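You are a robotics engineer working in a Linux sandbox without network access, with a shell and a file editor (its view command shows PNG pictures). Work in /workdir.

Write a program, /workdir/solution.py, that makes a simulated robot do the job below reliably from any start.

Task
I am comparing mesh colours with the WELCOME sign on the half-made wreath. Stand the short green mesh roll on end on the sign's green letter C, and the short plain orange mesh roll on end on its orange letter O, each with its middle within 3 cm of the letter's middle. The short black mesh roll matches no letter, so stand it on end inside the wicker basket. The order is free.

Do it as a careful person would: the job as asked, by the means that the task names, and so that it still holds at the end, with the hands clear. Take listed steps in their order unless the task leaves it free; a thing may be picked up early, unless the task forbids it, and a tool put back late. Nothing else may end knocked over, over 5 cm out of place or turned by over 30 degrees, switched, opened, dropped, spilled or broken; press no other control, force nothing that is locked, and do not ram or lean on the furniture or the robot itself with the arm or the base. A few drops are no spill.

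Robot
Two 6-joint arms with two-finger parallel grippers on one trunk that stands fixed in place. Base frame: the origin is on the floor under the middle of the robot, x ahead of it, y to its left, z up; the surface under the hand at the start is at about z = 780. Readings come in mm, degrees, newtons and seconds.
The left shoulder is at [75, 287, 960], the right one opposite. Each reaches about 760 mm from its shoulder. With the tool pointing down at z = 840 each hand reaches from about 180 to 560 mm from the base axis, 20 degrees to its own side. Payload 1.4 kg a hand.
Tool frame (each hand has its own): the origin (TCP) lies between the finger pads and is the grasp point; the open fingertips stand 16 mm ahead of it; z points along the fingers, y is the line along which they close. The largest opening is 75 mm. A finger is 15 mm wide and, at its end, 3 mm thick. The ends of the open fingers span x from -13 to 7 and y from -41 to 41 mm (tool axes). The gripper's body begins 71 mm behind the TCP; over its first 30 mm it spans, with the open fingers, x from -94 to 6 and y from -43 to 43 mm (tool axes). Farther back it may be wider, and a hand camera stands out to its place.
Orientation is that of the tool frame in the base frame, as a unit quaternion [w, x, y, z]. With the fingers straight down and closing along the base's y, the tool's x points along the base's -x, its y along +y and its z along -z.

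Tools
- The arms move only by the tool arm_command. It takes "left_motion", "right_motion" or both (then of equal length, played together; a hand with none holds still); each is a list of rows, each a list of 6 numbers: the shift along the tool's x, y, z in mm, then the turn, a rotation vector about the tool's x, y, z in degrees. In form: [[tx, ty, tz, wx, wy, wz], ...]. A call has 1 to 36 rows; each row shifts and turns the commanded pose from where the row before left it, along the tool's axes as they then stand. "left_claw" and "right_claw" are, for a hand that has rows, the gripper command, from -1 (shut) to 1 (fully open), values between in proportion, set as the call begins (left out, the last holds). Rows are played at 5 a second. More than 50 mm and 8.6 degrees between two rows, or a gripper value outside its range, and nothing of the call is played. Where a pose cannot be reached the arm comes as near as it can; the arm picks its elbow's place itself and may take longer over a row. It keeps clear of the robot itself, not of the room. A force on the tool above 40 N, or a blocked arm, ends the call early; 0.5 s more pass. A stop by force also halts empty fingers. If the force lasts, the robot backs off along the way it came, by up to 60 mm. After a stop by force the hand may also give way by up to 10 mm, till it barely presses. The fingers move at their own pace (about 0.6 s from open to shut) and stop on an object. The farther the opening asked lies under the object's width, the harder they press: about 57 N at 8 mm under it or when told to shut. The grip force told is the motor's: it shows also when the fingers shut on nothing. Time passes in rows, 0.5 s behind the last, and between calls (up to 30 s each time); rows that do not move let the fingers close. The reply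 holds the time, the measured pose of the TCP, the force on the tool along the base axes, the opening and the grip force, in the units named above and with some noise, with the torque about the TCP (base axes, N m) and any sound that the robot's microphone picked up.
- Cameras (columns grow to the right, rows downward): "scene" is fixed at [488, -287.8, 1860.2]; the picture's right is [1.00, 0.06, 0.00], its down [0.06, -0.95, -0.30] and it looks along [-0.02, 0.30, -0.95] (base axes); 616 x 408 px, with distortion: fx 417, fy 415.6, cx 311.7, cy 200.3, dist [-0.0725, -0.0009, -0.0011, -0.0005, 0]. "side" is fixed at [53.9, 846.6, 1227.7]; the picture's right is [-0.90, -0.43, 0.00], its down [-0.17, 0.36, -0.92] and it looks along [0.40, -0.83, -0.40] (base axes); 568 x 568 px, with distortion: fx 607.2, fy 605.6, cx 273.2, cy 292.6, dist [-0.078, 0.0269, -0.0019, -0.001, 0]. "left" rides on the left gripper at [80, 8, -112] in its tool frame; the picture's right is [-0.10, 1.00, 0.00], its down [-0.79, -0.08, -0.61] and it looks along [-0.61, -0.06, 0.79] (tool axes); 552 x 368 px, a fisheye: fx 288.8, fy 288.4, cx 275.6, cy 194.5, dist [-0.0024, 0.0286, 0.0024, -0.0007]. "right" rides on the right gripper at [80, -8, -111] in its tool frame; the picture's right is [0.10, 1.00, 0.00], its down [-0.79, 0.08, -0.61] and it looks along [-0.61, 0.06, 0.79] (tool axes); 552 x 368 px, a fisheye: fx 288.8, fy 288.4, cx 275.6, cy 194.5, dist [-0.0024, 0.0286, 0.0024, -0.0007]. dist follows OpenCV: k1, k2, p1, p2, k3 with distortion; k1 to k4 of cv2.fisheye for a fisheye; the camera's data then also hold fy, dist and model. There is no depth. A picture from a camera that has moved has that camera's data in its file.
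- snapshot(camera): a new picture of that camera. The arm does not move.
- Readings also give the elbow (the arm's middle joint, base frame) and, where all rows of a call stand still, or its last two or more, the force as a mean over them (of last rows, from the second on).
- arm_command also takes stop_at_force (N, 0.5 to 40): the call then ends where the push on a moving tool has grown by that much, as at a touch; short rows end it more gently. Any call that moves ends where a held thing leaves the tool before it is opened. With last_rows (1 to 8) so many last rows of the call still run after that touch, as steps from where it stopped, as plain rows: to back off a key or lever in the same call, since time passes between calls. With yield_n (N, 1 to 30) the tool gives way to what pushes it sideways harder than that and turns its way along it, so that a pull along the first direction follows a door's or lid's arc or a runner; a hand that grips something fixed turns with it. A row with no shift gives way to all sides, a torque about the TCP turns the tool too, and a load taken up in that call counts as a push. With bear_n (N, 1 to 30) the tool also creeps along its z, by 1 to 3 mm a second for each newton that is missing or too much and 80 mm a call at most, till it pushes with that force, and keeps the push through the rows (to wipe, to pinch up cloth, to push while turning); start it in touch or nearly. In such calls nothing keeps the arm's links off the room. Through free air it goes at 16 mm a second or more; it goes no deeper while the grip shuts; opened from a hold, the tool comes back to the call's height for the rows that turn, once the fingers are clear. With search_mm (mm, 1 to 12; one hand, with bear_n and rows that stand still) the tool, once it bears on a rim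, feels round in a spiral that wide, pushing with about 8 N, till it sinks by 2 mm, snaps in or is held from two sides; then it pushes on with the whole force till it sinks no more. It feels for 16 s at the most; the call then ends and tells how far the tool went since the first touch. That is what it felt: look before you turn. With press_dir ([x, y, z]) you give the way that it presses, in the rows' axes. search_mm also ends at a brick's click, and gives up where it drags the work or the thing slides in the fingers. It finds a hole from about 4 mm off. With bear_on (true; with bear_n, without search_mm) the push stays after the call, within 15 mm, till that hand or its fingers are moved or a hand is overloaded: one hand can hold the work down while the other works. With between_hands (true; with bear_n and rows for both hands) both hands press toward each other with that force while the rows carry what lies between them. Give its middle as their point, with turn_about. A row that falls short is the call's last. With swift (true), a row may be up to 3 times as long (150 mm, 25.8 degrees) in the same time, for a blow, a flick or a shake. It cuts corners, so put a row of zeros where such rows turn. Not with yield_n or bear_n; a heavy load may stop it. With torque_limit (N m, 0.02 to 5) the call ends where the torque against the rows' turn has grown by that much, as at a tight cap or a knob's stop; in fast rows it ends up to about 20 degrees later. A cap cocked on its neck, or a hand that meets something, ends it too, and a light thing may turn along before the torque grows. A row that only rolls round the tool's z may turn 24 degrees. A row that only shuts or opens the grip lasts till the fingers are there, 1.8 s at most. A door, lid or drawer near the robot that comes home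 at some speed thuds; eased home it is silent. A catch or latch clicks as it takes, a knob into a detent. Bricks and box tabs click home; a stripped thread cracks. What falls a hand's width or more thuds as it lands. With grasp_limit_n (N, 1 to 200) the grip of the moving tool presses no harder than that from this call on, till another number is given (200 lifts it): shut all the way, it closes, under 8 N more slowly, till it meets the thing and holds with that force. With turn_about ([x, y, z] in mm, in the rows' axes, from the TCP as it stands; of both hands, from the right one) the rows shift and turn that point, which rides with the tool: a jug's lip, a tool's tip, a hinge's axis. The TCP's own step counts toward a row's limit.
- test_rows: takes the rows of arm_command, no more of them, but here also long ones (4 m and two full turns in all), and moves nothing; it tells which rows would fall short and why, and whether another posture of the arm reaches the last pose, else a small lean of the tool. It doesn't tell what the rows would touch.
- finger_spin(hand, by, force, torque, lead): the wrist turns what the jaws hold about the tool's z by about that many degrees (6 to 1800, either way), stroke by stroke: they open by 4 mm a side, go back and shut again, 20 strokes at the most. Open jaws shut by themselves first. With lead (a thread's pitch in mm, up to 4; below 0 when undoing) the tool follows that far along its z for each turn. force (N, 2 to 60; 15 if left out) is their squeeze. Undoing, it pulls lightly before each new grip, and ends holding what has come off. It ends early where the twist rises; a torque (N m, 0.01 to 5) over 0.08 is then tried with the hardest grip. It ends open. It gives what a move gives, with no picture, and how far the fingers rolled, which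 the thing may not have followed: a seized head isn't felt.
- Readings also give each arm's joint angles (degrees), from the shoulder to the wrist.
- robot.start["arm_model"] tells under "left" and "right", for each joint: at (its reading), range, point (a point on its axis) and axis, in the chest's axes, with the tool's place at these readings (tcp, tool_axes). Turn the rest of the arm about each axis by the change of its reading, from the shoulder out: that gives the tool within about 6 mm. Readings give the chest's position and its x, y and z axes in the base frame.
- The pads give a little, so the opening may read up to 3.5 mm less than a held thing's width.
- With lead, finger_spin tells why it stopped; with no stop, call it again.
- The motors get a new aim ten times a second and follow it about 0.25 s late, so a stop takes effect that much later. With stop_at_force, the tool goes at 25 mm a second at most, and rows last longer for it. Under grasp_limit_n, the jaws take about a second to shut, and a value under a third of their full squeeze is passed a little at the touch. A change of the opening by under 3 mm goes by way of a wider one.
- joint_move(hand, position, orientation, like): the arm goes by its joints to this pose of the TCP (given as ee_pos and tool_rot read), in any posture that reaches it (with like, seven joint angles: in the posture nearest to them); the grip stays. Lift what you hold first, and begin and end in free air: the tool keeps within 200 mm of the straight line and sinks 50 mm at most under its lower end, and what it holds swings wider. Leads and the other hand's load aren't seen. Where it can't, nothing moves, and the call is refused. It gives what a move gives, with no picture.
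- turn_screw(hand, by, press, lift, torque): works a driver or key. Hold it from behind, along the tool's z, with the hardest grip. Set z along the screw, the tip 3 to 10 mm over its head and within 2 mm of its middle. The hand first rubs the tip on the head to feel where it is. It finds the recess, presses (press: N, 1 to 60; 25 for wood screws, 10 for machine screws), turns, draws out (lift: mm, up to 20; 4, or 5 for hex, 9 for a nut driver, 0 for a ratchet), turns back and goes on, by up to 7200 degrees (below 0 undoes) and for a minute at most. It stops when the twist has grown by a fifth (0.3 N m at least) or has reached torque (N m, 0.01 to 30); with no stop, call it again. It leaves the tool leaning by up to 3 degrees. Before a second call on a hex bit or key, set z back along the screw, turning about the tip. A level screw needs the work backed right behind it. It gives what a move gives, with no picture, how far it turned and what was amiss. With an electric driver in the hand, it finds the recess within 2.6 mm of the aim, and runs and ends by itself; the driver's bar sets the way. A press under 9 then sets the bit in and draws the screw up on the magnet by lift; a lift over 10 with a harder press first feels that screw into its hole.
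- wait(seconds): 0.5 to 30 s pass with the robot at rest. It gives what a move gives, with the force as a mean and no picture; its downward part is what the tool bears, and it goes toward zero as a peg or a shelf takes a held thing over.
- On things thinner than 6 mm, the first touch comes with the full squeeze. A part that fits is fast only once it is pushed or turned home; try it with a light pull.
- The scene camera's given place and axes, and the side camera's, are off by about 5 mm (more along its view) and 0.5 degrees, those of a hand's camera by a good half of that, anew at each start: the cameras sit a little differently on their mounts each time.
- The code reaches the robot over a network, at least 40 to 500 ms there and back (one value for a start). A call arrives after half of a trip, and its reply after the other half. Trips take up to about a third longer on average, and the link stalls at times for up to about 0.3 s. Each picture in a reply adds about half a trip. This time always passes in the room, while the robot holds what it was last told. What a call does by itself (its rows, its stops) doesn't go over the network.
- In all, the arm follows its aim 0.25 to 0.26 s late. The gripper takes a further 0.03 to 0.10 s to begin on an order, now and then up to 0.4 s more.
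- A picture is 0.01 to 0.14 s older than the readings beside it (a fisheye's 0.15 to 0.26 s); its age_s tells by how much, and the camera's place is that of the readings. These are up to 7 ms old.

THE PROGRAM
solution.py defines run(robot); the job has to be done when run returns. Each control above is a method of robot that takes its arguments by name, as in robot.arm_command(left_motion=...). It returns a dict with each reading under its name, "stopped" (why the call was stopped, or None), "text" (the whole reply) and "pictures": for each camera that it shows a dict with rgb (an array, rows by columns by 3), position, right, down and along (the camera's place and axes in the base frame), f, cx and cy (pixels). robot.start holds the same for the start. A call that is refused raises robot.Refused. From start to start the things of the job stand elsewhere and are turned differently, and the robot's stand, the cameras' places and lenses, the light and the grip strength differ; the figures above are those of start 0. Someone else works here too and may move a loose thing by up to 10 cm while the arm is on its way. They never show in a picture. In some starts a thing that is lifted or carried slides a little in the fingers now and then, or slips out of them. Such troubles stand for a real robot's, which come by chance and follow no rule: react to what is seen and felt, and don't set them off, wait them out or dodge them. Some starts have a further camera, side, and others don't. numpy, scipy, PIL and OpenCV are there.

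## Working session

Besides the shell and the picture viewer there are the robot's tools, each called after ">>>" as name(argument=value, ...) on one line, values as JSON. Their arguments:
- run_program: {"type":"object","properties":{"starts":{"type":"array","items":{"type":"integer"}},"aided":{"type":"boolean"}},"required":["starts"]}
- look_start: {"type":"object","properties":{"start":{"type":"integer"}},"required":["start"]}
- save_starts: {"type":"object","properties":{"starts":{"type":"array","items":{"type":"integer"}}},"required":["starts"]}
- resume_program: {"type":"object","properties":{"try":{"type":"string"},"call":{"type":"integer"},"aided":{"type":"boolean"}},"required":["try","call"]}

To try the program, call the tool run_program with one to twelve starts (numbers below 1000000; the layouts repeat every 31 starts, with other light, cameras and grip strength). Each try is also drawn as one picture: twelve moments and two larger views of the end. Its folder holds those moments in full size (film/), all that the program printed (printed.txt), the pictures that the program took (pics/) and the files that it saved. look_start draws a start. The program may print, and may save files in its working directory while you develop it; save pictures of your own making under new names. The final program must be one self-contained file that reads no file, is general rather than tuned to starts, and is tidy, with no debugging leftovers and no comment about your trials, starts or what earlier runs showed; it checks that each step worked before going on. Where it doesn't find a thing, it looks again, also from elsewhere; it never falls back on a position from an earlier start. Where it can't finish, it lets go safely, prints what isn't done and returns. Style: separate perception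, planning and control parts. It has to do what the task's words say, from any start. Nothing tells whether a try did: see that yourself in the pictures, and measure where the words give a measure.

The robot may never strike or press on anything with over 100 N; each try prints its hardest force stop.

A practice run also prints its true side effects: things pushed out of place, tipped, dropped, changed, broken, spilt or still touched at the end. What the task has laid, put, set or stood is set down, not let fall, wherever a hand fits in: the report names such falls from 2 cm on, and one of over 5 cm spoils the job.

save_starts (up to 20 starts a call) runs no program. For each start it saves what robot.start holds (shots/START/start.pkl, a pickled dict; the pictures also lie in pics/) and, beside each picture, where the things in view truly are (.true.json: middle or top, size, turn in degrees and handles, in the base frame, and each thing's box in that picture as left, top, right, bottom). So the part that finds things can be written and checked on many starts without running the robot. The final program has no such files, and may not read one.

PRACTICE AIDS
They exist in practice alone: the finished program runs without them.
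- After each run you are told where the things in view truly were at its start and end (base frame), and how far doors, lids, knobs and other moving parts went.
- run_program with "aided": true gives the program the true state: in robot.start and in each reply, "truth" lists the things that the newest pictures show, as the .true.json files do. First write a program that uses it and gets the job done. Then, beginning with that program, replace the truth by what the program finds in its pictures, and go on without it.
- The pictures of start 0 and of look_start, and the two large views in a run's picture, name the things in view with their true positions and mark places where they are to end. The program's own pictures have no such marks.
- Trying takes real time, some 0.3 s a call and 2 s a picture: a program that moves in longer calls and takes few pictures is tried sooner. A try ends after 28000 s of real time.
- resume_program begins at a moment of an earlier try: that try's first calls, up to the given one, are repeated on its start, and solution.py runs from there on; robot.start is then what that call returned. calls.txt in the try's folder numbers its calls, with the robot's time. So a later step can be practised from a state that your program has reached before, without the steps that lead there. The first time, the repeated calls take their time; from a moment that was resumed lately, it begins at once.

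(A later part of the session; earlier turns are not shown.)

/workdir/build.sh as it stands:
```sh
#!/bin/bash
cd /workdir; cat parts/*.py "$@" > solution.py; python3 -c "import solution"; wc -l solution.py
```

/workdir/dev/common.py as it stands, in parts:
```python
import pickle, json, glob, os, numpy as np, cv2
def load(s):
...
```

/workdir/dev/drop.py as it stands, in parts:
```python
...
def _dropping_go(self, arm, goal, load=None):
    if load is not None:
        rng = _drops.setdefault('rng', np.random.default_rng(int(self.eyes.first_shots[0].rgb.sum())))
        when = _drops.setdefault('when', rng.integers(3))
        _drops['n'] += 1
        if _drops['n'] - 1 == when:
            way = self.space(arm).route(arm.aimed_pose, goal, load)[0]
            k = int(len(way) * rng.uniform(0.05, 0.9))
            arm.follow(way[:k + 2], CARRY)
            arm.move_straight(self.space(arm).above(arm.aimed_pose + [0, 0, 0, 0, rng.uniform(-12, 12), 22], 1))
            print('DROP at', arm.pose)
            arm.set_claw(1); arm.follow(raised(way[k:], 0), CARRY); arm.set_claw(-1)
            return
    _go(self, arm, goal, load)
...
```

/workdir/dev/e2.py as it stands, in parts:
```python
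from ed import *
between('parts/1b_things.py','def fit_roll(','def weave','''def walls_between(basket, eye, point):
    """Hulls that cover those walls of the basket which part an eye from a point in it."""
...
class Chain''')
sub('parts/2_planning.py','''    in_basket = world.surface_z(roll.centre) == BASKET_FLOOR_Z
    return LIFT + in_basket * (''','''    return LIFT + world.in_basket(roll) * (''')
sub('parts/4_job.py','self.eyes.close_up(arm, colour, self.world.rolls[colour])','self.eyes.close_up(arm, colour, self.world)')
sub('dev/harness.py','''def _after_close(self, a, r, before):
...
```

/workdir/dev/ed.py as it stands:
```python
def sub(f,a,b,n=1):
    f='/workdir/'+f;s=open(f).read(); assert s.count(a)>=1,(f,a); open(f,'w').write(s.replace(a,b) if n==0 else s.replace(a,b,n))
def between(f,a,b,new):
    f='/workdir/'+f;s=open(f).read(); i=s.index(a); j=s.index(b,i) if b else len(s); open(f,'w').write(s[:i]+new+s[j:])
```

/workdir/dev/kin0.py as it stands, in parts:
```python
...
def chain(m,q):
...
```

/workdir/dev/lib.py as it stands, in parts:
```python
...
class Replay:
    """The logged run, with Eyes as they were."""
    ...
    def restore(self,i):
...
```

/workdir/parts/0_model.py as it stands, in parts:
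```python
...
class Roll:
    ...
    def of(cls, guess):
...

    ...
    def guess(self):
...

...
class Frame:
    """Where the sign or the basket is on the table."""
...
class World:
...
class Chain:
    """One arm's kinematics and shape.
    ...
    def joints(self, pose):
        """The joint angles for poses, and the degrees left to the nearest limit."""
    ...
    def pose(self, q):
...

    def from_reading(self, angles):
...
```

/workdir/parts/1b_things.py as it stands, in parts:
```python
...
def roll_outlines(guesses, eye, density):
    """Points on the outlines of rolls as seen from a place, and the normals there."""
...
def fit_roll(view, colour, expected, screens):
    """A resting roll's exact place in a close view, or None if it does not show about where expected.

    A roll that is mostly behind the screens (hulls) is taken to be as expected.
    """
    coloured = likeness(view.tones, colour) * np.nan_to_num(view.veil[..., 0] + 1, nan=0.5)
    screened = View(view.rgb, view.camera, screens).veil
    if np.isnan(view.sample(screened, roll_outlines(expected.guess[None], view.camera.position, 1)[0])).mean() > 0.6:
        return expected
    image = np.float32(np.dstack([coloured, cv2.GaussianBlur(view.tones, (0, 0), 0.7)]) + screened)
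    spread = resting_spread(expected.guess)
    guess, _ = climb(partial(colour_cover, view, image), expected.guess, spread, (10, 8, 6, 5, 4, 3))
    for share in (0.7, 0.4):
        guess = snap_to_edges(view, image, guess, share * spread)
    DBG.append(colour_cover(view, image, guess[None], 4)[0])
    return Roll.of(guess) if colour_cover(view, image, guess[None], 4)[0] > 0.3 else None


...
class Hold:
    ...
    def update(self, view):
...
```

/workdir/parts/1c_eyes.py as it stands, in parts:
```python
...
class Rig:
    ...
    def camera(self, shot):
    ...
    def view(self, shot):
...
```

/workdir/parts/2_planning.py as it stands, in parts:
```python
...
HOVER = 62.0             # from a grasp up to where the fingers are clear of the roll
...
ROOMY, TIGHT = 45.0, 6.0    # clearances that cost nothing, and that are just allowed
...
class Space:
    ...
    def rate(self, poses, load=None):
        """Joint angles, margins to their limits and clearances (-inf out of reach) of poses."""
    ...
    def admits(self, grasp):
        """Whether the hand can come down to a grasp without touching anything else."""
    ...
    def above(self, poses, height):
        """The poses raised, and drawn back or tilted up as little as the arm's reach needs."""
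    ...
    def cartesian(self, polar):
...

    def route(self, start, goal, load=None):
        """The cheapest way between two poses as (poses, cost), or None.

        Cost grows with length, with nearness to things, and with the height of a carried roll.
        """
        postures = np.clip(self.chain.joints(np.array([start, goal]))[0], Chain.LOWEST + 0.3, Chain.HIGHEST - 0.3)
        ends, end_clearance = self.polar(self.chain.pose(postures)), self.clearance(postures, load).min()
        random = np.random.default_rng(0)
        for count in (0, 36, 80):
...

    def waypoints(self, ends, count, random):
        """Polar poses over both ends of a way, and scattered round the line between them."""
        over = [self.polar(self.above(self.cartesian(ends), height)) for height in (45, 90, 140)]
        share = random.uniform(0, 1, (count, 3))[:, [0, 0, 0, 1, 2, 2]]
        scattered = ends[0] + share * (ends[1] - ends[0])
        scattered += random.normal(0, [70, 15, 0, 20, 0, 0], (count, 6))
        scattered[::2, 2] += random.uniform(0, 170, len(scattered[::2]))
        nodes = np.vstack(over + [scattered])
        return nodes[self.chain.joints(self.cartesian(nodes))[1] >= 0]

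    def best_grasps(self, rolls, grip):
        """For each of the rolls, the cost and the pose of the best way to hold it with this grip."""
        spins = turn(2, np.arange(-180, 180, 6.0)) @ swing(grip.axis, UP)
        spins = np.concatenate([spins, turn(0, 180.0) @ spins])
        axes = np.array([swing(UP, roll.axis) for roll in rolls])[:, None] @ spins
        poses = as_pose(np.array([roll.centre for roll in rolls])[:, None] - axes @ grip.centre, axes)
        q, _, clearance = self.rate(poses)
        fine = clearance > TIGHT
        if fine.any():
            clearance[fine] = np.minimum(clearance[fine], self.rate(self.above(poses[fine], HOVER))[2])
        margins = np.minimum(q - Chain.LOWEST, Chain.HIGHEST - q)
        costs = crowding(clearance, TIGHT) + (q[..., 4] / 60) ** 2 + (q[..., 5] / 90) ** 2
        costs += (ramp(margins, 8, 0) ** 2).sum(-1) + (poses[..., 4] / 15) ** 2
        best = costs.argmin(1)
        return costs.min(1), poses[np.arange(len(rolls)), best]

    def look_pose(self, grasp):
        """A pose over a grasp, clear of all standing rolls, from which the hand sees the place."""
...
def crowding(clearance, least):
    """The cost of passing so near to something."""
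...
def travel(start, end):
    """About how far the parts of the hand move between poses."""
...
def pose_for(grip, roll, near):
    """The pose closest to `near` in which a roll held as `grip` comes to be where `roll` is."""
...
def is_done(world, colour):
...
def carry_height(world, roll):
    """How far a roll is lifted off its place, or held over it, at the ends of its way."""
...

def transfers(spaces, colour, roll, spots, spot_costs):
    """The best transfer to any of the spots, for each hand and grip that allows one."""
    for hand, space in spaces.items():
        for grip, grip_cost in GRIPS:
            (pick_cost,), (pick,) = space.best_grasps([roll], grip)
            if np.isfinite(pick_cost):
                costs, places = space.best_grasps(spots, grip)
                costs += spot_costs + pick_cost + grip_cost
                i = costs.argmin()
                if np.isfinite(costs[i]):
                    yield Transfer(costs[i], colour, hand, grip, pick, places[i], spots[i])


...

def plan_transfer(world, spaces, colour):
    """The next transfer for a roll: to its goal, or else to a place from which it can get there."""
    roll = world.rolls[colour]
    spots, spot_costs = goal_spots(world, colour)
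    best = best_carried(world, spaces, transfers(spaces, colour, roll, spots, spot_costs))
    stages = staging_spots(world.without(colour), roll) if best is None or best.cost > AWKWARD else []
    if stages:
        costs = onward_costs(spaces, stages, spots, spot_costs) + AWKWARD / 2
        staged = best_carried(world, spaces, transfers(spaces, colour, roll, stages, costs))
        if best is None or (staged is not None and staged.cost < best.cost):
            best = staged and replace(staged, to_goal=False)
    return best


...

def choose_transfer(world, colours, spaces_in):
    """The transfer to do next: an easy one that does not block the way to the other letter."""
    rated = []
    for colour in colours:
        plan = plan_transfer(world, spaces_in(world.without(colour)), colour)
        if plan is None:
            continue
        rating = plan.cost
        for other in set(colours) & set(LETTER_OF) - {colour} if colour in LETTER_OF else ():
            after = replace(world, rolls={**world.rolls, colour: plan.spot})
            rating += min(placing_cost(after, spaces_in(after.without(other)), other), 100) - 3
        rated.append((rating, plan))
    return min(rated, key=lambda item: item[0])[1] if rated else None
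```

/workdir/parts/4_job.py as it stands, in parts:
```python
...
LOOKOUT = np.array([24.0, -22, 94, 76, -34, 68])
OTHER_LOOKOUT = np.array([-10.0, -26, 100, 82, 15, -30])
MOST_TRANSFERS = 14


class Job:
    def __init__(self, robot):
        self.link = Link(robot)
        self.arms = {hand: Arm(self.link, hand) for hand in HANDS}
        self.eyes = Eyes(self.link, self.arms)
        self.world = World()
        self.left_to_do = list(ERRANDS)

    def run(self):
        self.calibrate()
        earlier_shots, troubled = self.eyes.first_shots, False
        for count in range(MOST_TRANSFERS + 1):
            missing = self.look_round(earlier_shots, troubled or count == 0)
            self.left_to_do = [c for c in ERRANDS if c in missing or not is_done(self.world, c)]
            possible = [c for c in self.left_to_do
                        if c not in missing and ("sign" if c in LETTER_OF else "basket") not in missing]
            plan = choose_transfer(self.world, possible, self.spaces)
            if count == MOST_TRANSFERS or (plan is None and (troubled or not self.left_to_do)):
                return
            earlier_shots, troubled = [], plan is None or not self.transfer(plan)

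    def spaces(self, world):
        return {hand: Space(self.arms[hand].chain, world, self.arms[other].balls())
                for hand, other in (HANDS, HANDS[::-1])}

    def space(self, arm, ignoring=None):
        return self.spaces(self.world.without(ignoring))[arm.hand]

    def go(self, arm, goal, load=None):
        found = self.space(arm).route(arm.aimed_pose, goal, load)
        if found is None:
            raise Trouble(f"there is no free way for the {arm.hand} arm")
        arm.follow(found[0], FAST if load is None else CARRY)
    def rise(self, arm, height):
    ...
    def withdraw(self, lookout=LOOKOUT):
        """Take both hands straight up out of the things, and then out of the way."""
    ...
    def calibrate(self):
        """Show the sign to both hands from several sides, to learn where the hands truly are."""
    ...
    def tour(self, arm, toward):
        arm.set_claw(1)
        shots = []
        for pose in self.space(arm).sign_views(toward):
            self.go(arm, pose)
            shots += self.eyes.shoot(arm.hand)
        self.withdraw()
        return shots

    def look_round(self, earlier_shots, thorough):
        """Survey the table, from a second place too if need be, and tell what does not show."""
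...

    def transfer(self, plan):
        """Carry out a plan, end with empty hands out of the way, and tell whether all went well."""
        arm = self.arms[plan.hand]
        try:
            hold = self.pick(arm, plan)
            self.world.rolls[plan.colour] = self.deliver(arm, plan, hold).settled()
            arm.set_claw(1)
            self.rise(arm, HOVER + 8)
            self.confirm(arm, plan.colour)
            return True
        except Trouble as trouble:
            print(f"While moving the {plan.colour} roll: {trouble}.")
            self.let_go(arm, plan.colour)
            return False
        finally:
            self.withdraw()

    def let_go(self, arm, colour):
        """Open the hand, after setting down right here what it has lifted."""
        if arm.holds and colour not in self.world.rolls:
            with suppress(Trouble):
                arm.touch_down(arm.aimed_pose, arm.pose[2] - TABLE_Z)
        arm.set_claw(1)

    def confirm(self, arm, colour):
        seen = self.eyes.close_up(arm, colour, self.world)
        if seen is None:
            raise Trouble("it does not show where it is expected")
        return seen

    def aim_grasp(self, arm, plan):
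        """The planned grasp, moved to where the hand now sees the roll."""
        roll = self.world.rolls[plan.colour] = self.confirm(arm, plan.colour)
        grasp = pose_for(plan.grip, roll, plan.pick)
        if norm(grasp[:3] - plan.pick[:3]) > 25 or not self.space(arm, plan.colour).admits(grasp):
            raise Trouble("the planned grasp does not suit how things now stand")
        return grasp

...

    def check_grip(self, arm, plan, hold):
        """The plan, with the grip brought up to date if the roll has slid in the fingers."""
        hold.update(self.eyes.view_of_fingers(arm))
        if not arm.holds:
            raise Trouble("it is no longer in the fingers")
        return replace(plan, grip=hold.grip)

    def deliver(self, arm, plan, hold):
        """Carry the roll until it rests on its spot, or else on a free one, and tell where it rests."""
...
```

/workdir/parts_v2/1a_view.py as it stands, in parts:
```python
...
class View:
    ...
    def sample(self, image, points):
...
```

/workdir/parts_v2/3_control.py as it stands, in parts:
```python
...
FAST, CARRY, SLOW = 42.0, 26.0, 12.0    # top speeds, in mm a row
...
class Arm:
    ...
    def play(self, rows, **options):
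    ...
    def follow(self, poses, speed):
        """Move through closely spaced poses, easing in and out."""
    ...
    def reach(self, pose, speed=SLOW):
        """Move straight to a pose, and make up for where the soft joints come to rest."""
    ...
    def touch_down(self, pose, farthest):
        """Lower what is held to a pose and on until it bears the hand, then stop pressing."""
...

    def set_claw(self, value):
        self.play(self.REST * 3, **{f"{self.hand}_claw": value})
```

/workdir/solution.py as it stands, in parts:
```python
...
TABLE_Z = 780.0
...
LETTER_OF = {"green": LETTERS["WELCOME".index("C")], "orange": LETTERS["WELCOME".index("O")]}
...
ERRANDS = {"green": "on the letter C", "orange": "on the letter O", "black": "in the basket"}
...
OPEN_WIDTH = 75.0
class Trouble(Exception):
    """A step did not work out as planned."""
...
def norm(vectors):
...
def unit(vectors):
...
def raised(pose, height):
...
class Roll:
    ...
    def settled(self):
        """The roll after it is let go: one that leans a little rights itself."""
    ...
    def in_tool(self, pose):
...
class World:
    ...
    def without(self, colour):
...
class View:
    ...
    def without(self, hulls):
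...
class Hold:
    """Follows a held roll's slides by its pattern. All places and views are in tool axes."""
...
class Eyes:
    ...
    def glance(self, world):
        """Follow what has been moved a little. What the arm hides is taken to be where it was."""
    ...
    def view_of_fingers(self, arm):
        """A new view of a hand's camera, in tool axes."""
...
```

View /workdir/out/cv.png

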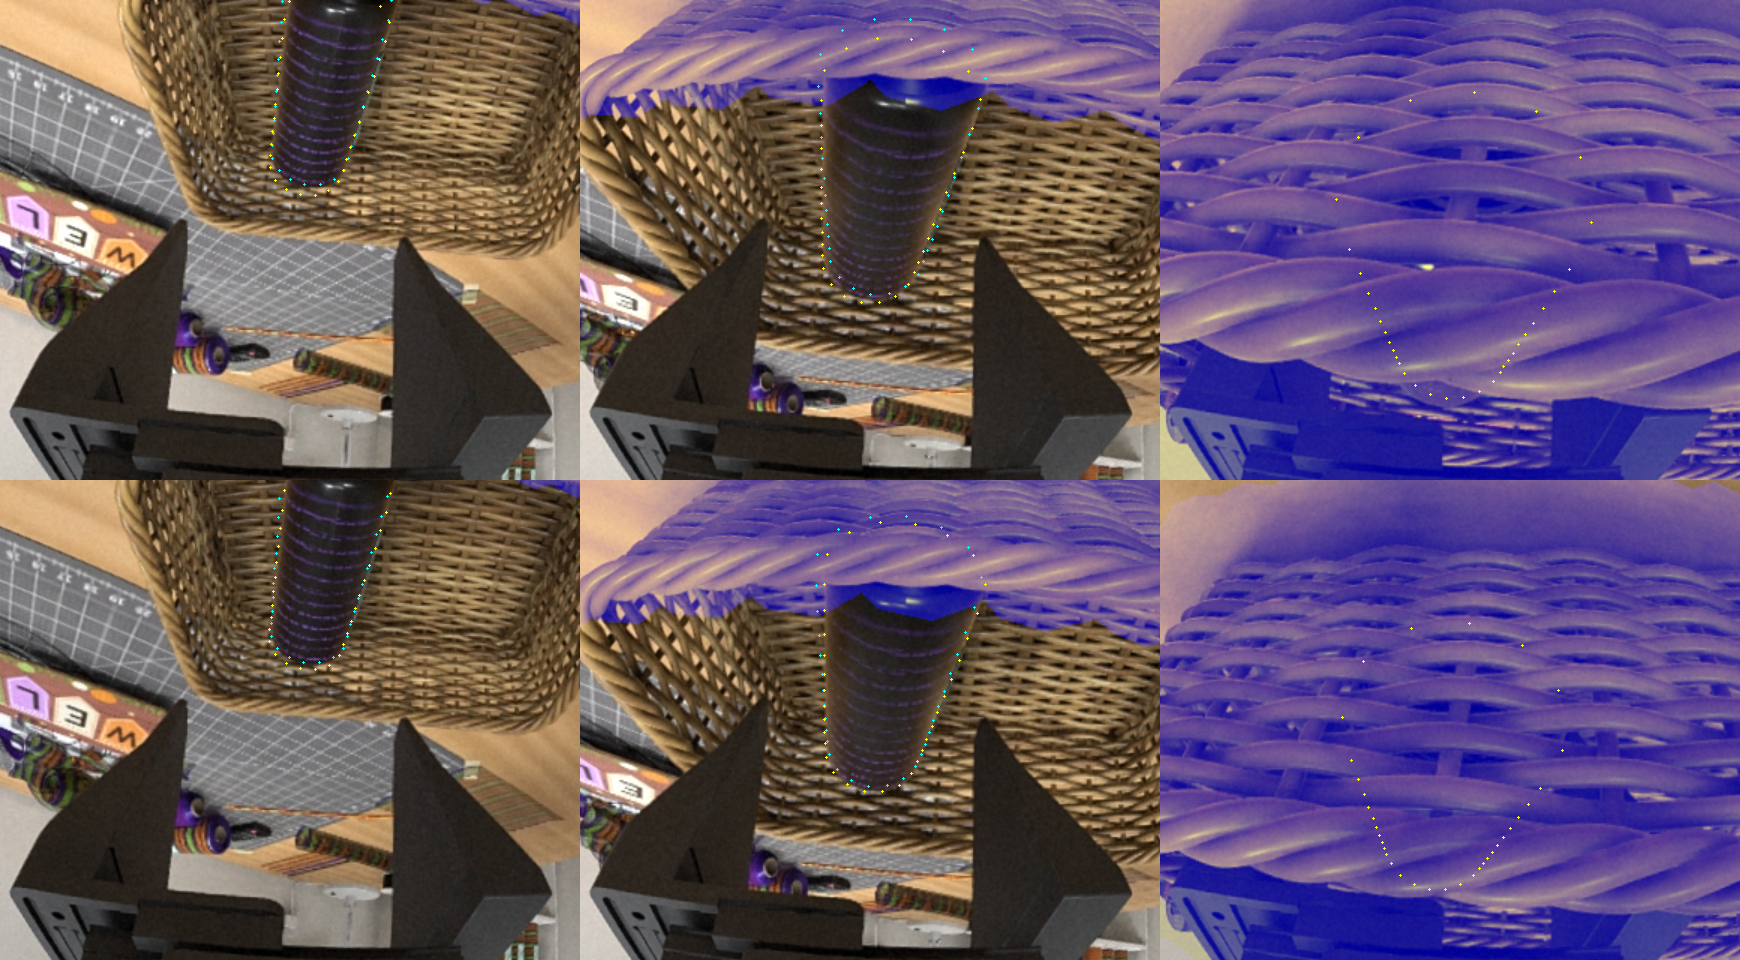

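```bash
cd /workdir/dev && cat > e3.py <<'E'
from ed import *
between('parts/2_planning.py','    def route(','    def waypoints(','''    def postures(self, poses):
        return self.chain.joints(poses)[0]

    def route(self, start, goal, load=None):
        """The cheapest way between two poses as (poses, cost), or None.

        Cost grows with length, with nearness to things, and with the height of a carried roll.
        The legs of the way are straight in polar poses or, failing that, in joint angles.
        """
        postures = np.clip(self.postures(np.array([start, goal])), Chain.LOWEST + 0.3, Chain.HIGHEST - 0.3)
        ends, end_clearance = self.chain.pose(postures), self.clearance(postures, load).min()
        random = np.random.default_rng(0)
        polar, by_joints = (self.polar, self.cartesian), (self.postures, self.chain.pose)
        for count, (encode, decode) in ((0, polar), (36, polar), (80, polar), (80, by_joints)):
            stops = np.vstack([ends, self.waypoints(ends, count, random)]) if count else ends
            nodes, (first, second) = encode(stops), np.triu_indices(len(stops), 1)
            lengths = travel(stops[first], stops[second]) + 1
            steps = np.ceil(lengths / 20).astype(int) + 1
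            edge = np.repeat(np.arange(len(steps)), steps)
            share = (np.arange(len(edge)) - (np.cumsum(steps) - steps)[edge] + 0.5) / steps[edge]
            poses = decode(nodes[first][edge] + share[:, None] * (nodes[second] - nodes[first])[edge])
            _, _, clearance = self.rate(poses, load)
            if not count and clearance.min() < min(end_clearance - 2, ROOMY):
                continue
            toll = 1 + 3 * crowding(clearance, min(TIGHT, end_clearance - 2))
            if load is not None:
                toll += np.maximum(poses[:, 2] - ends[:, 2].min(), 0) / 40
            graph = np.zeros((len(nodes), len(nodes)))
            graph[first, second] = np.bincount(edge, toll) * lengths / steps + 30
            costs, previous = dijkstra(graph, directed=False, indices=1, return_predecessors=True)
            if np.isfinite(costs[0]):
                way, node = [nodes[:1]], 0
                while node != 1:
                    way.append(np.linspace(nodes[node], nodes[previous[node]], 41)[1:])
                    node = previous[node]
                return decode(np.vstack(way)), costs[0]
        return None

''')
between('parts/2_planning.py','    def waypoints(','    def best_grasps(','''    def waypoints(self, ends, count, random):
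        """Poses over both ends of a way, and scattered round the line between them."""
        over = [self.above(ends, height) for height in (45, 90, 140)]
        start, goal = self.polar(ends)
        scattered = start + random.uniform(0, 1, (count, 3))[:, [0, 0, 0, 1, 2, 2]] * (goal - start)
        scattered += random.normal(0, [70, 15, 0, 20, 0, 0], (count, 6))
        scattered[::2, 2] += random.uniform(0, 170, len(scattered[::2]))
        poses = np.vstack(over + [self.cartesian(scattered)])
        return poses[self.chain.joints(poses)[1] >= 0]

''')
E
python3 e3.py; cat > t_rt.py <<'E'
from lib import *
R=Replay('018_start224');i=259;R.restore(i);J=R.job
for r in R.L[255:]: print(r['call'],J.arms['left'].chain.from_reading(r['left_joint angles']),r['left_ee_pos'],r['stopped'])
J.link.readings.update(R.L[-1]);w=next(x['world'] for x in R.L[::-1] if 'world' in x)
J.world=World(Frame(**w['sign']),Frame(**w['basket']),{c:Roll(**r) for c,r in w['rolls'].items()});J.world.rolls['green']=Roll.of(R.L[i]['guess'])
a=J.arms['left'];S=J.space(a);print(a.pose,S.clearance(a.joints))
t=time.time();f=S.route(a.pose,a.chain.pose(LOOKOUT));print(time.time()-t,f and f[1])
if f: 
    for p in f[0][::8]: print(p,S.postures(p),S.clearance(S.postures(p)))
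E
python3 t_rt.py
```

```text
snapshot [-12.   47.6  76.5  76.4 -42.2 -62.1] [395.1, 85.0, 897.2] None
arm_command [-12.   47.6  76.5  75.9 -42.2 -62.2] [396.4, 85.0, 896.5] None
arm_command [-16.5  36.8  68.7  84.7 -25.7 -71.6] [393.1, 86.6, 963.7] None
wait [-16.6  36.8  68.7  84.7 -25.7 -71.6] [393.0, 86.3, 963.7] None
snapshot [-16.6  36.8  68.7  84.7 -25.7 -71.6] [393.0, 86.3, 963.7] None
[ 393.    85.7  968.6   60.     0.2  117.4] 24.076715697394675
0.2327890396118164 765.2098394802634
[ 393.    85.7  968.6   60.     0.2  117.4] [-16.6  36.8  68.7  84.7 -25.7 -71.6] 24.07671569739486
[ 385.8  147.3 1020.6   41.8  -19.9  110.5] [ -8.5  25.   73.8  83.  -27.4 -43.7] 83.16863064815396
[ 369.5  208.6 1058.5   16.1  -31.3   90. ] [ -0.4  13.3  78.8  81.2 -29.  -15.8] 142.62238541618086
[ 349.4  265.  1087.1  -12.3  -26.3   64.5] [  7.8   1.5  83.9  79.5 -30.7  12.2] 137.17732651430202
[ 328.   313.9 1113.   -31.6   -7.1   48.9] [ 15.9 -10.2  88.9  77.7 -32.3  40.1] 151.80509366604045
[ 304.9  352.1 1141.5  -44.2   18.7   45.1] [ 24. -22.  94.  76. -34.  68.] 126.65467713647388
```

```bash
cd /workdir/dev && cat > e4.py <<'E'
from ed import *
J='parts/4_job.py';P='parts/2_planning.py'
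sub(J,'MOST_TRANSFERS = 14\n','MOST_TRANSFERS = 6      # of one roll\nMOST_IDLE_ROUNDS = 3\n')
between(J,'        self.left_to_do = list(ERRANDS)','    def spaces(','''        self.left_to_do = list(ERRANDS)
        self.tried = []

    def run(self):
        self.calibrate()
        earlier_shots, unsure, idle_rounds = self.eyes.first_shots, True, 0
        while self.left_to_do and idle_rounds < MOST_IDLE_ROUNDS:
            plan = self.next_transfer(earlier_shots, unsure)
            earlier_shots, unsure = [], plan is None or not self.transfer(plan)
            idle_rounds = idle_rounds + 1 if plan is None else 0

    def next_transfer(self, earlier_shots, thorough):
        """Take the hands out of the way, see what is left to do, and plan the next step if there is one."""
        try:
            self.withdraw()
            missing = self.look_round(earlier_shots, thorough)
        except Trouble as trouble:
            print(f"While looking round: {trouble}.")
            return None
        self.left_to_do = [colour for colour in ERRANDS if colour in missing or not is_done(self.world, colour)]
        possible = [colour for colour in self.left_to_do
                    if not {colour, "sign" if colour in LETTER_OF else "basket"} & set(missing)
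                    and sum(plan.colour == colour for plan in self.tried) < MOST_TRANSFERS]
        return choose_transfer(self.world, possible, self.spaces, self.tried)

''')
between(J,'    def transfer(','    def confirm(','''    def transfer(self, plan):
        """Carry out a plan, end with an empty hand, and tell whether all went well."""
        arm = self.arms[plan.hand]
        self.tried.append(plan)
        try:
            plan, hold = self.pick(arm, plan)
            self.world.rolls[plan.colour] = self.deliver(arm, plan, hold).settled()
            arm.open()
            self.rise(arm, HOVER + 8)
            self.confirm(arm, plan.colour)
            return True
        except Trouble as trouble:
            print(f"While moving the {plan.colour} roll: {trouble}.")
            self.let_go(arm, plan.colour)
            return False

    def let_go(self, arm, colour):
        """Open the hand, after setting down right here what it has lifted."""
        if arm.holds and colour not in self.world.rolls:
            with suppress(Trouble):
                arm.touch_down(arm.aimed_pose, arm.pose[2] - TABLE_Z)
        arm.open()

''')
between(J,'    def aim_grasp(','    def check_grip(','''    def aim_grasp(self, arm, plan, farthest):
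        """The plan, with its grasp moved to where the hand now sees the roll."""
        roll = self.world.rolls[plan.colour] = self.confirm(arm, plan.colour)
        grasp = pose_for(plan.grip, roll, plan.pick)
        if norm(grasp[:3] - plan.pick[:3]) > farthest or not self.space(arm, plan.colour).admits(grasp):
            raise Trouble("the planned grasp does not suit how things now stand")
        return replace(plan, pick=grasp)

    def pick(self, arm, plan):
        """Take hold of the roll, looking at it anew at each stage of the approach, and lift it."""
        self.go(arm, self.space(arm).look_pose(plan.pick))
        self.eyes.glance(self.world)
        plan = self.aim_grasp(arm, plan, 50)
        self.go(arm, self.space(arm).above(plan.pick, HOVER))
        plan = self.aim_grasp(arm, plan, 25)
        arm.reach(self.space(arm).above(plan.pick, HOVER))
        arm.reach(plan.pick)
        plan = self.aim_grasp(arm, plan, 20)
        if norm(plan.pick[:3] - arm.pose[:3]) > 4:
            arm.reach(plan.pick)
        arm.shut()
        roll = self.world.rolls.pop(plan.colour)
        grip = roll.in_tool(arm.pose)
        between_pads = np.array([1, 0, 1])
        hold = Hold(Roll(grip.centre * between_pads, unit(grip.axis * between_pads)), self.eyes.view_of_fingers(arm))
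        self.rise(arm, carry_height(self.world, roll))
        return plan, hold

''')
sub(J,'        arm.set_claw(1)\n        shots = []','        arm.open()\n        shots = []')
between('parts/3_control.py','    def set_claw(',None,'''    def shut(self):
        self.play(self.REST * 3, **{f"{self.hand}_claw": -1})
        if not self.holds:
            raise Trouble("the fingers did not close on a roll")

    def open(self):
        for _ in range(3):
            with suppress(Trouble):
                self.play(self.REST * 3, **{f"{self.hand}_claw": 1})
            if self.width > OPEN_WIDTH - 8:
                return
        raise Trouble(f"the {self.hand} hand does not open")
''')
sub(P,'''def transfers(spaces, colour, roll, spots, spot_costs):
    """The best transfer to any of the spots, for each hand and grip that allows one."""''','''def transfers(spaces, colour, roll, spots, spot_costs, tried):
    """The best transfer to any of the spots, for each hand and grip that allows one. Repeats cost more."""''')
sub(P,'''                costs += spot_costs + pick_cost + grip_cost
''','''                repeats = sum((plan.colour, plan.hand) == (colour, hand) and plan.grip is grip for plan in tried)
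                costs += spot_costs + pick_cost + grip_cost + 2 * repeats ** 2
''')
sub(P,'def plan_transfer(world, spaces, colour):','def plan_transfer(world, spaces, colour, tried):')
sub(P,'roll, spots, spot_costs))','roll, spots, spot_costs, tried))')
sub(P,'roll, stages, costs))','roll, stages, costs, tried))')
sub(P,'def choose_transfer(world, colours, spaces_in):','def choose_transfer(world, colours, spaces_in, tried):')
sub(P,'spaces_in(world.without(colour)), colour)','spaces_in(world.without(colour)), colour, tried)')
sub('dev/drop.py','arm.set_claw(1); arm.follow(raised(way[k:], 0), CARRY); arm.set_claw(-1)','arm.open(); arm.follow(raised(way[k:], 0), CARRY); arm.play(arm.REST * 3, **{arm.hand + "_claw": -1})')
E
python3 e4.py; cd ..; ./build.sh dev/harness.py dev/drop.py; grep -n set_claw solution.py
```

```text
1775 solution.py
```

>>> run_program(starts=[224,226,227,230,231,232], aided=true)

```text
start 224: the program ran to its end; ended at 480 s after 219 calls; force stops 0; side effects: narrow roll tipped; narrow roll was dropped, not set down; picture: runs/019_start224/film.png
truly, at the start (base frame, mm): narrow black mesh roll middle [458.0, 41.0, 850.0], turned -169.0 degrees; basket top [376.0, 377.0, 788.0], turned -66.0 degrees; narrow green mesh roll middle [359.0, -10.0, 850.0], turned -47.0 degrees; welcome sign middle [763.0, 22.0, 801.0], turned -84.0 degrees; narrow orange mesh roll middle [354.0, -225.0, 850.0], turned 91.0 degrees; sign face top [775.0, -99.0, 803.0], turned -85.0 degrees; curl basket middle [376.0, 377.0, 825.0], turned -66.0 degrees; narrow white mesh roll middle [385.0, -407.0, 850.0], turned -90.0 degrees
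truly, at the end (base frame, mm): narrow black mesh roll middle [375.0, 373.0, 858.0], turned -151.0 degrees; basket top [376.0, 377.0, 788.0], turned -66.0 degrees; narrow green mesh roll middle [754.0, 35.0, 873.0], turned -28.0 degrees; welcome sign middle [763.0, 22.0, 801.0], turned -84.0 degrees; narrow orange mesh roll middle [423.0, 230.0, 807.0], turned -61.0 degrees; sign face top [775.0, -99.0, 803.0], turned -85.0 degrees; narrow white mesh roll middle [385.0, -407.0, 850.0], turned -90.0 degrees; curl basket middle [376.0, 377.0, 825.0], turned -66.0 degrees
DROP at [ 644.1 -117.7  936.    26.8   -2.9   36.4]
While moving the orange roll: it is no longer in the fingers.
Not done: the orange roll was not seen standing on the letter O.
cpu 180 s, 100 pictures

start 226: the program ran to its end; ended at 436 s after 237 calls; force stops 0; side effects: none; picture: runs/019_start226/film.png
truly, at the start (base frame, mm): narrow black mesh roll middle [490.0, 173.0, 850.0], turned -26.0 degrees; basket top [692.0, 298.0, 788.0], turned -102.0 degrees; narrow green mesh roll middle [489.0, -84.0, 851.0], turned -57.0 degrees; welcome sign middle [802.0, -135.0, 801.0], turned -129.0 degrees; narrow orange mesh roll middle [359.0, 32.0, 850.0], turned -49.0 degrees; sign face top [725.0, -229.0, 803.0], turned -130.0 degrees; narrow white mesh roll middle [194.0, -209.0, 850.0], turned -135.0 degrees; small bowl middle [269.0, -523.0, 801.0], turned -135.0 degrees; plywood plaque middle [481.0, -509.0, 783.0], turned -131.0 degrees; bead jar lid middle [290.0, -651.0, 859.0], turned -135.0 degrees; bead jar middle [290.0, -651.0, 821.0], turned -135.0 degrees; paint dish middle [407.0, -633.0, 793.0], turned -135.0 degrees; sponge middle [170.0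, -651.0, 796.0]
truly, at the end (base frame, mm): narrow black mesh roll middle [679.0, 294.0, 858.0], turned -7.0 degrees; narrow green mesh roll middle [810.0, -121.0, 873.0], turned -92.0 degrees; welcome sign middle [802.0, -135.0, 801.0], turned -129.0 degrees; narrow orange mesh roll middle [761.0, -193.0, 873.0], turned -74.0 degrees; sign face top [725.0, -229.0, 803.0], turned -130.0 degrees; narrow white mesh roll middle [194.0, -209.0, 850.0], turned -135.0 degrees; small bowl middle [269.0, -523.0, 801.0], turned -135.0 degrees; bead jar lid middle [290.0, -651.0, 859.0], turned -135.0 degrees; plywood plaque middle [481.0, -509.0, 783.0], turned -131.0 degrees; bead jar middle [290.0, -651.0, 821.0], turned -135.0 degrees
DROP at [526.3 263.  918.   -4.3   1.5  83.6]
While moving the black roll: it is no longer in the fingers.
Done: all three rolls stand in their places.
cpu 142 s, 104 pictures

start 227: the program ran to its end; ended at 567 s after 316 calls; force stops 0; side effects: narrow roll tipped; picture: runs/019_start227/film.png
truly, at the start (base frame, mm): narrow black mesh roll middle [363.0, -249.0, 850.0], turned 97.0 degrees; basket top [425.0, 84.0, 788.0], turned 127.0 degrees; narrow green mesh roll middle [464.0, -265.0, 850.0], turned 90.0 degrees; welcome sign middle [813.0, -178.0, 801.0], turned -84.0 degrees; narrow orange mesh roll middle [352.0, -372.0, 850.0], turned 20.0 degrees; sign face top [824.0, -299.0, 803.0], turned -85.0 degrees; curl basket middle [425.0, 84.0, 825.0], turned 127.0 degrees; narrow white mesh roll middle [435.0, -662.0, 850.0], turned -90.0 degrees
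truly, at the end (base frame, mm): narrow black mesh roll middle [421.0, 83.0, 858.0], turned 145.0 degrees; basket top [425.0, 84.0, 788.0], turned 127.0 degrees; narrow green mesh roll middle [805.0, -166.0, 873.0], turned 96.0 degrees; welcome sign middle [813.0, -178.0, 801.0], turned -84.0 degrees; narrow orange mesh roll middle [814.0, -252.0, 873.0], turned 93.0 degrees; sign face top [824.0, -299.0, 803.0], turned -85.0 degrees; curl basket middle [425.0, 84.0, 825.0], turned 127.0 degrees; narrow white mesh roll middle [435.0, -662.0, 850.0], turned -90.0 degrees
DROP at [ 666.1 -323.5  943.9   11.6    1.4   29.5]
While moving the orange roll: it is no longer in the fingers.
While moving the orange roll: the planned grasp does not suit how things now stand.
Done: all three rolls stand in their places.
cpu 205 s, 143 pictures

start 230: the program ran to its end; ended at 579 s after 331 calls; force stops 0; side effects: none; picture: runs/019_start230/film.png
truly, at the start (base frame, mm): narrow black mesh roll middle [418.0, 39.0, 850.0], turned 169.0 degrees; basket top [362.0, 459.0, 788.0], turned -116.0 degrees; narrow green mesh roll middle [314.0, 115.0, 850.0], turned -46.0 degrees; welcome sign middle [763.0, 22.0, 801.0], turned -84.0 degrees; narrow orange mesh roll middle [337.0, 17.0, 850.0], turned -91.0 degrees; sign face top [774.0, -99.0, 803.0], turned -85.0 degrees; narrow white mesh roll middle [385.0, -300.0, 850.0], turned -90.0 degrees; curl basket middle [362.0, 459.0, 825.0], turned -116.0 degrees
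truly, at the end (base frame, mm): narrow black mesh roll middle [363.0, 454.0, 858.0], turned -161.0 degrees; narrow green mesh roll middle [755.0, 37.0, 873.0], turned 2.0 degrees; welcome sign middle [763.0, 22.0, 801.0], turned -84.0 degrees; narrow orange mesh roll middle [775.0, -51.0, 873.0], turned -141.0 degrees; sign face top [774.0, -99.0, 803.0], turned -85.0 degrees; narrow white mesh roll middle [385.0, -300.0, 850.0], turned -90.0 degrees; curl basket middle [362.0, 459.0, 825.0], turned -116.0 degrees
DROP at [401.4  25.8 929.1  48.6  11.   32.5]
While moving the orange roll: it is no longer in the fingers.
While moving the orange roll: the planned grasp does not suit how things now stand.
Done: all three rolls stand in their places.
cpu 206 s, 139 pictures

start 231: the program ran to its end; ended at 620 s after 311 calls; force stops 0; side effects: none; picture: runs/019_start231/film.png
truly, at the start (base frame, mm): narrow black mesh roll middle [450.0, 112.0, 850.0], turned -107.0 degrees; basket top [411.0, 380.0, 788.0], turned 69.0 degrees; narrow green mesh roll middle [407.0, 21.0, 850.0], turned -178.0 degrees; welcome sign middle [763.0, 22.0, 801.0], turned -84.0 degrees; narrow orange mesh roll middle [444.0, -169.0, 850.0], turned -167.0 degrees; sign face top [775.0, -99.0, 803.0], turned -85.0 degrees; curl basket middle [411.0, 380.0, 825.0], turned 69.0 degrees; narrow white mesh roll middle [332.0, -350.0, 850.0], turned -90.0 degrees
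truly, at the end (base frame, mm): narrow black mesh roll middle [411.0, 378.0, 858.0], turned -125.0 degrees; basket top [411.0, 380.0, 788.0], turned 69.0 degrees; narrow green mesh roll middle [760.0, 33.0, 873.0], turned 158.0 degrees; welcome sign middle [763.0, 22.0, 801.0], turned -84.0 degrees; narrow orange mesh roll middle [768.0, -53.0, 873.0], turned -169.0 degrees; sign face top [775.0, -99.0, 803.0], turned -85.0 degrees; narrow white mesh roll middle [332.0, -350.0, 850.0], turned -90.0 degrees; curl basket middle [411.0, 380.0, 825.0], turned 69.0 degrees
DROP at [478.7  13.3 926.6 -40.4  -8.9  38.1]
While moving the green roll: it is no longer in the fingers.
While moving the green roll: the planned grasp does not suit how things now stand.
Done: all three rolls stand in their places.
cpu 200 s, 137 pictures

start 232: the program ran to its end; ended at 756 s after 342 calls; force stops 0; side effects: narrow roll tipped; picture: runs/019_start232/film.png
truly, at the start (base frame, mm): narrow black mesh roll middle [476.0, -10.0, 850.0], turned 101.0 degrees; basket top [419.0, 244.0, 788.0], turned -88.0 degrees; narrow green mesh roll middle [474.0, -110.0, 850.0], turned 17.0 degrees; welcome sign middle [763.0, -28.0, 801.0], turned -84.0 degrees; narrow orange mesh roll middle [307.0, -181.0, 850.0], turned -10.0 degrees; sign face top [774.0, -149.0, 803.0], turned -85.0 degrees; curl basket middle [419.0, 244.0, 825.0], turned -88.0 degrees; narrow white mesh roll middle [354.0, -400.0, 850.0], turned -90.0 degrees
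truly, at the end (base frame, mm): narrow black mesh roll middle [416.0, 244.0, 858.0], turned 149.0 degrees; basket top [419.0, 244.0, 788.0], turned -88.0 degrees; narrow green mesh roll middle [748.0, -15.0, 873.0], turned -55.0 degrees; welcome sign middle [763.0, -28.0, 801.0], turned -84.0 degrees; narrow orange mesh roll middle [771.0, -105.0, 873.0], turned -46.0 degrees; sign face top [774.0, -149.0, 803.0], turned -85.0 degrees; narrow white mesh roll middle [354.0, -400.0, 850.0], turned -90.0 degrees; curl basket middle [419.0, 244.0, 825.0], turned -88.0 degrees
DROP at [502.2 -98.3 923.8  -2.1   0.1  37.5]
While moving the green roll: it is no longer in the fingers.
Done: all three rolls stand in their places.
cpu 200 s, 144 pictures
```

```bash
cd /workdir/dev && cat > t_tilt.py <<'E'
from lib import *
for d in sorted(glob.glob('/workdir/runs/01[89]_*')):
    L=pickle.load(open(d+'/log.pkl','rb'));o=[]
    for c in ERRANDS:
        seq=[]
        for r in L:
            t=r['true'].get(f'narrow {c} mesh roll')
            if t and (not seq or abs(seq[-1][0]-t['tilt'])>20): seq.append((t['tilt'],t['centre'],t['yaw']))
        if len(seq)>1: o.append((c,seq))
    print(os.path.basename(d),o)
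E
python3 t_tilt.py; cut -c1-250 ../runs/019_start224/out.txt | tail -22; ls ../runs/018_start225; tail -3 ../runs/018_start22[589]/printed.txt
```

```text
018_start224 [('green', [(0, [359.0, -10.0, 850.0], -47.0), (26, [669.0, 46.0, 875.0], -33.0), (90, [697.0, 16.0, 830.0], -145.0), (176, [399.0, 91.0, 869.0], -115.0)])]
018_start225 [('black', [(0, [495.0, -29.0, 850.0], -59.0), (90, [451.0, 16.0, 808.0], 45.0), (1, [358.0, 220.0, 959.0], -123.0)])]
018_start226 [('black', [(0, [490.0, 173.0, 850.0], -26.0), (39, [506.0, 262.0, 885.0], -20.0)])]
018_start227 [('black', [(0, [363.0, -249.0, 850.0], 97.0), (90, [452.0, 62.0, 816.0], 118.0)])]
018_start228 [('orange', [(0, [385.0, 108.0, 850.0], -90.0), (23, [481.0, 77.0, 892.0], -101.0), (90, [538.0, 110.0, 810.0], -56.0), (150, [443.0, 203.0, 892.0], 79.0), (179, [764.0, 100.0, 897.0], 130.0)])]
018_start229 [('green', [(0, [419.0, -78.0, 850.0], 19.0), (23, [487.0, -57.0, 887.0], 32.0), (90, [563.0, -82.0, 810.0], 67.0), (179, [431.0, -37.0, 877.0], 8.0)])]
019_start224 [('orange', [(0, [354.0, -225.0, 850.0], 91.0), (81, [634.0, -88.0, 820.0], -20.0)])]
019_start226 [('black', [(0, [490.0, 173.0, 850.0], -26.0), (39, [501.0, 261.0, 883.0], -20.0), (2, [676.0, 292.0, 967.0], -7.0)])]
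019_start227 [('orange', [(0, [352.0, -372.0, 850.0], 20.0), (80, [695.0, -324.0, 821.0], 34.0), (178, [434.0, -342.0, 874.0], 76.0)])]
019_start230 [('orange', [(0, [337.0, 17.0, 850.0], -91.0), (24, [380.0, 22.0, 888.0], -92.0), (90, [409.0, 45.0, 808.0], -61.0), (2, [774.0, -53.0, 902.0], -142.0)])]
019_start231 [('green', [(0, [407.0, 21.0, 850.0], -178.0), (23, [464.0, 13.0, 888.0], -176.0), (89, [524.0, -11.0, 809.0], -116.0), (1, [758.0, 32.0, 903.0], 158.0)])]
019_start232 [('green', [(0, [474.0, -110.0, 850.0], 17.0), (22, [492.0, -95.0, 886.0], 23.0), (90, [567.0, -96.0, 810.0], 89.0), (179, [421.0, -162.0, 876.0], -74.0)])]
107  close pick orange 0.77 moved 3.2 [-1.2 -1.7  1.6] tilt [-0.3 -0.4  0. ] err [ 0.9 -4.   0.2]
111  close pick orange 0.86 moved 1.4 [0.6 0.5 0.9] tilt [-0.1  0.2  0. ] err [ 1.4 -3.5  1.1]
117  hold [0. 0. 0.] best [0. 0. 0.] 0.98 old 0.98
DROP at [ 644.1 -117.7  936.    26.8   -2.9   36.4]
127 glance [] green [ 0.2 -2.8 -1.1] white [-2.5 -0.5  0. ] black [0.9 2.7 2.5] basket [ 0.3 -0.8 -1.3] sign [  3.5  -0.9 -84.5] | 2.0 2.0 / 1.1 1.1 0.5 1.1 1.1 / 4.1 2.2 3.6 1.9 4.1 / 2.3 1.9 2.3 0.8 2.3 / 2.6 5.0
129  hold [0. 0. 0.] best [-23.5  12.   -3. ] 0.28 old 0.02
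While moving the orange roll: it is no longer in the fingers.
144 survey [] green [ 0.2 -2.8 -1.1] white [-2.5 -0.5  0. ] black [0.9 2.7 2.5] orange [-1.6 -1.2 -0.3] LYING 28 basket [ 0.3 -0.8 -1.3] sign [  3.5  -0.9 -84.5] | 4.9 4.7 / 3.0 2.1 3.0 3.0 3.0 / 9.5 3.3 2.9 8.3 9.5 / 1.6 0.5 0.6 0.3 / 6.0 5.4 1.9 1.
146 PLAN green left 4.3 [355.9  -9.  888.9 -42.   -0.8  10. ] [754.1  34.7 912.7 -18.   -0.1   8. ] True [-11.  -3.]
152 glance [] green [ 0.2 -2.8 -1.1] white [-2.5 -0.5  0. ] black [0.9 2.7 2.5] orange [-1.6 -1.2 -0.3] LYING 28 basket [ 0.3 -0.8 -1.3] sign [  3.5  -0.9 -84.5] | 2.7 2.8 / 1.3 1.3 1.3 0.9 1.4 / 4.2 4.1 1.1 0.9 4.2 / 1.0 0.5 0.2 0.9 1.0 / 2.3 1.7 2.
154  close pick green 0.59 moved 4.7 [1.9 1.4 3.7] tilt [ 0.1 -0.2  0. ] err [ 3.9 -0.5  2.6]
157  close pick green 0.76 moved 4.3 [ 2.7 -0.7  3.1] tilt [ 0.   0.1 -0. ] err [ 6.6 -1.2  5.7]
161  close pick green 0.75 moved 1.7 [-0.9  1.1 -0.5] tilt [ 0.1 -0.2  0. ] err [ 5.8 -0.1  5.2]
167  hold [0. 0. 0.] best [0. 0. 0.] 0.99 old 0.99
173 glance [] white [-2.5 -0.5  0. ] black [0.9 2.7 2.5] orange [-1.6 -1.2 -0.3] LYING 28 basket [ 0.3 -0.8 -1.3] sign [  3.5  -0.9 -84.5] | 0.7 0.7 / 1.5 1.5 1.1 1.5 1.5 / 0.6 1.0 0.2 0.7 1.1 / 3.0 2.5 2.8 0.9 3.0 / 1.0 2.7
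175  hold [0. 0. 0.] best [0. 0. 0.] 0.98 old 0.98
181  hold [0. 0. 0.] best [0. 0. 0.] 0.97 old 0.97
185  close confirm green 9.00 moved 0.0 [0. 0. 0.] tilt [0. 0. 0.] err [9.4 1.3 6.1]
191 survey [] white [-2.5 -0.5  0. ] black [0.9 2.7 2.5] orange [-1.6 -1.2 -0.3] LYING 28 green [ 9.1 -2.7  6.1] basket [ 0.3 -0.8 -1.3] sign [  3.5  -0.9 -84.5] | 1.8 1.7 / 1.6 1.2 1.6 0.8 1.6 / 4.0 2.0 3.7 1.7 4.0 / 1.4 0.6 1.4 0.4 1.4 / 2.9 2.5 2.
203 survey [] white [-2.5 -0.5  0. ] black [0.9 2.7 2.5] orange [-1.6 -1.2 -0.3] LYING 28 green [ 9.1 -2.7  6.1] basket [ 0.3 -0.8 -1.3] sign [  3.5  -0.9 -84.5] | 3.2 3.0 / 3.1 2.1 3.1 3.1 3.1 / 7.6 3.8 2.0 3.1 7.6 / 2.0 0.5 0.7 0.1 2.0 / 6.1 5.4 1.
217 survey [] white [-2.5 -0.5  0. ] black [0.9 2.7 2.5] orange [-1.6 -1.2 -0.3] LYING 28 green [ 9.1 -2.7  6.1] basket [ 0.3 -0.8 -1.3] sign [  3.5  -0.9 -84.5] | 3.2 3.0 / 3.0 3.0 2.1 3.0 3.0 / 7.7 4.0 2.4 3.1 7.6 / 2.0 0.5 0.3 0.1 2.0 / 6.3 6.1 2.
Not done: the orange roll was not seen standing on the letter O.
calls.txt
film
film.png
log.pkl
out.txt
pics
printed.txt
solution.pytail: option used in invalid context -- 3
```

```bash
cd /workdir/dev && cat > e5.py <<'E'
from ed import *
sub('parts/1b_things.py','''    if np.isnan(view.sample(screened, roll_outlines(expected.guess[None], view.camera.position, 1)[0])).mean() > 0.6:
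''','''    outline, _ = roll_outlines(expected.guess[None], view.camera.position, 1)
    if (view.sample(np.float32(np.isnan(screened)), outline) > 0.5).mean() > 0.6:
''')
E
python3 e5.py; cd ..; ./build.sh dev/harness.py
```

```text
1756 solution.py
```

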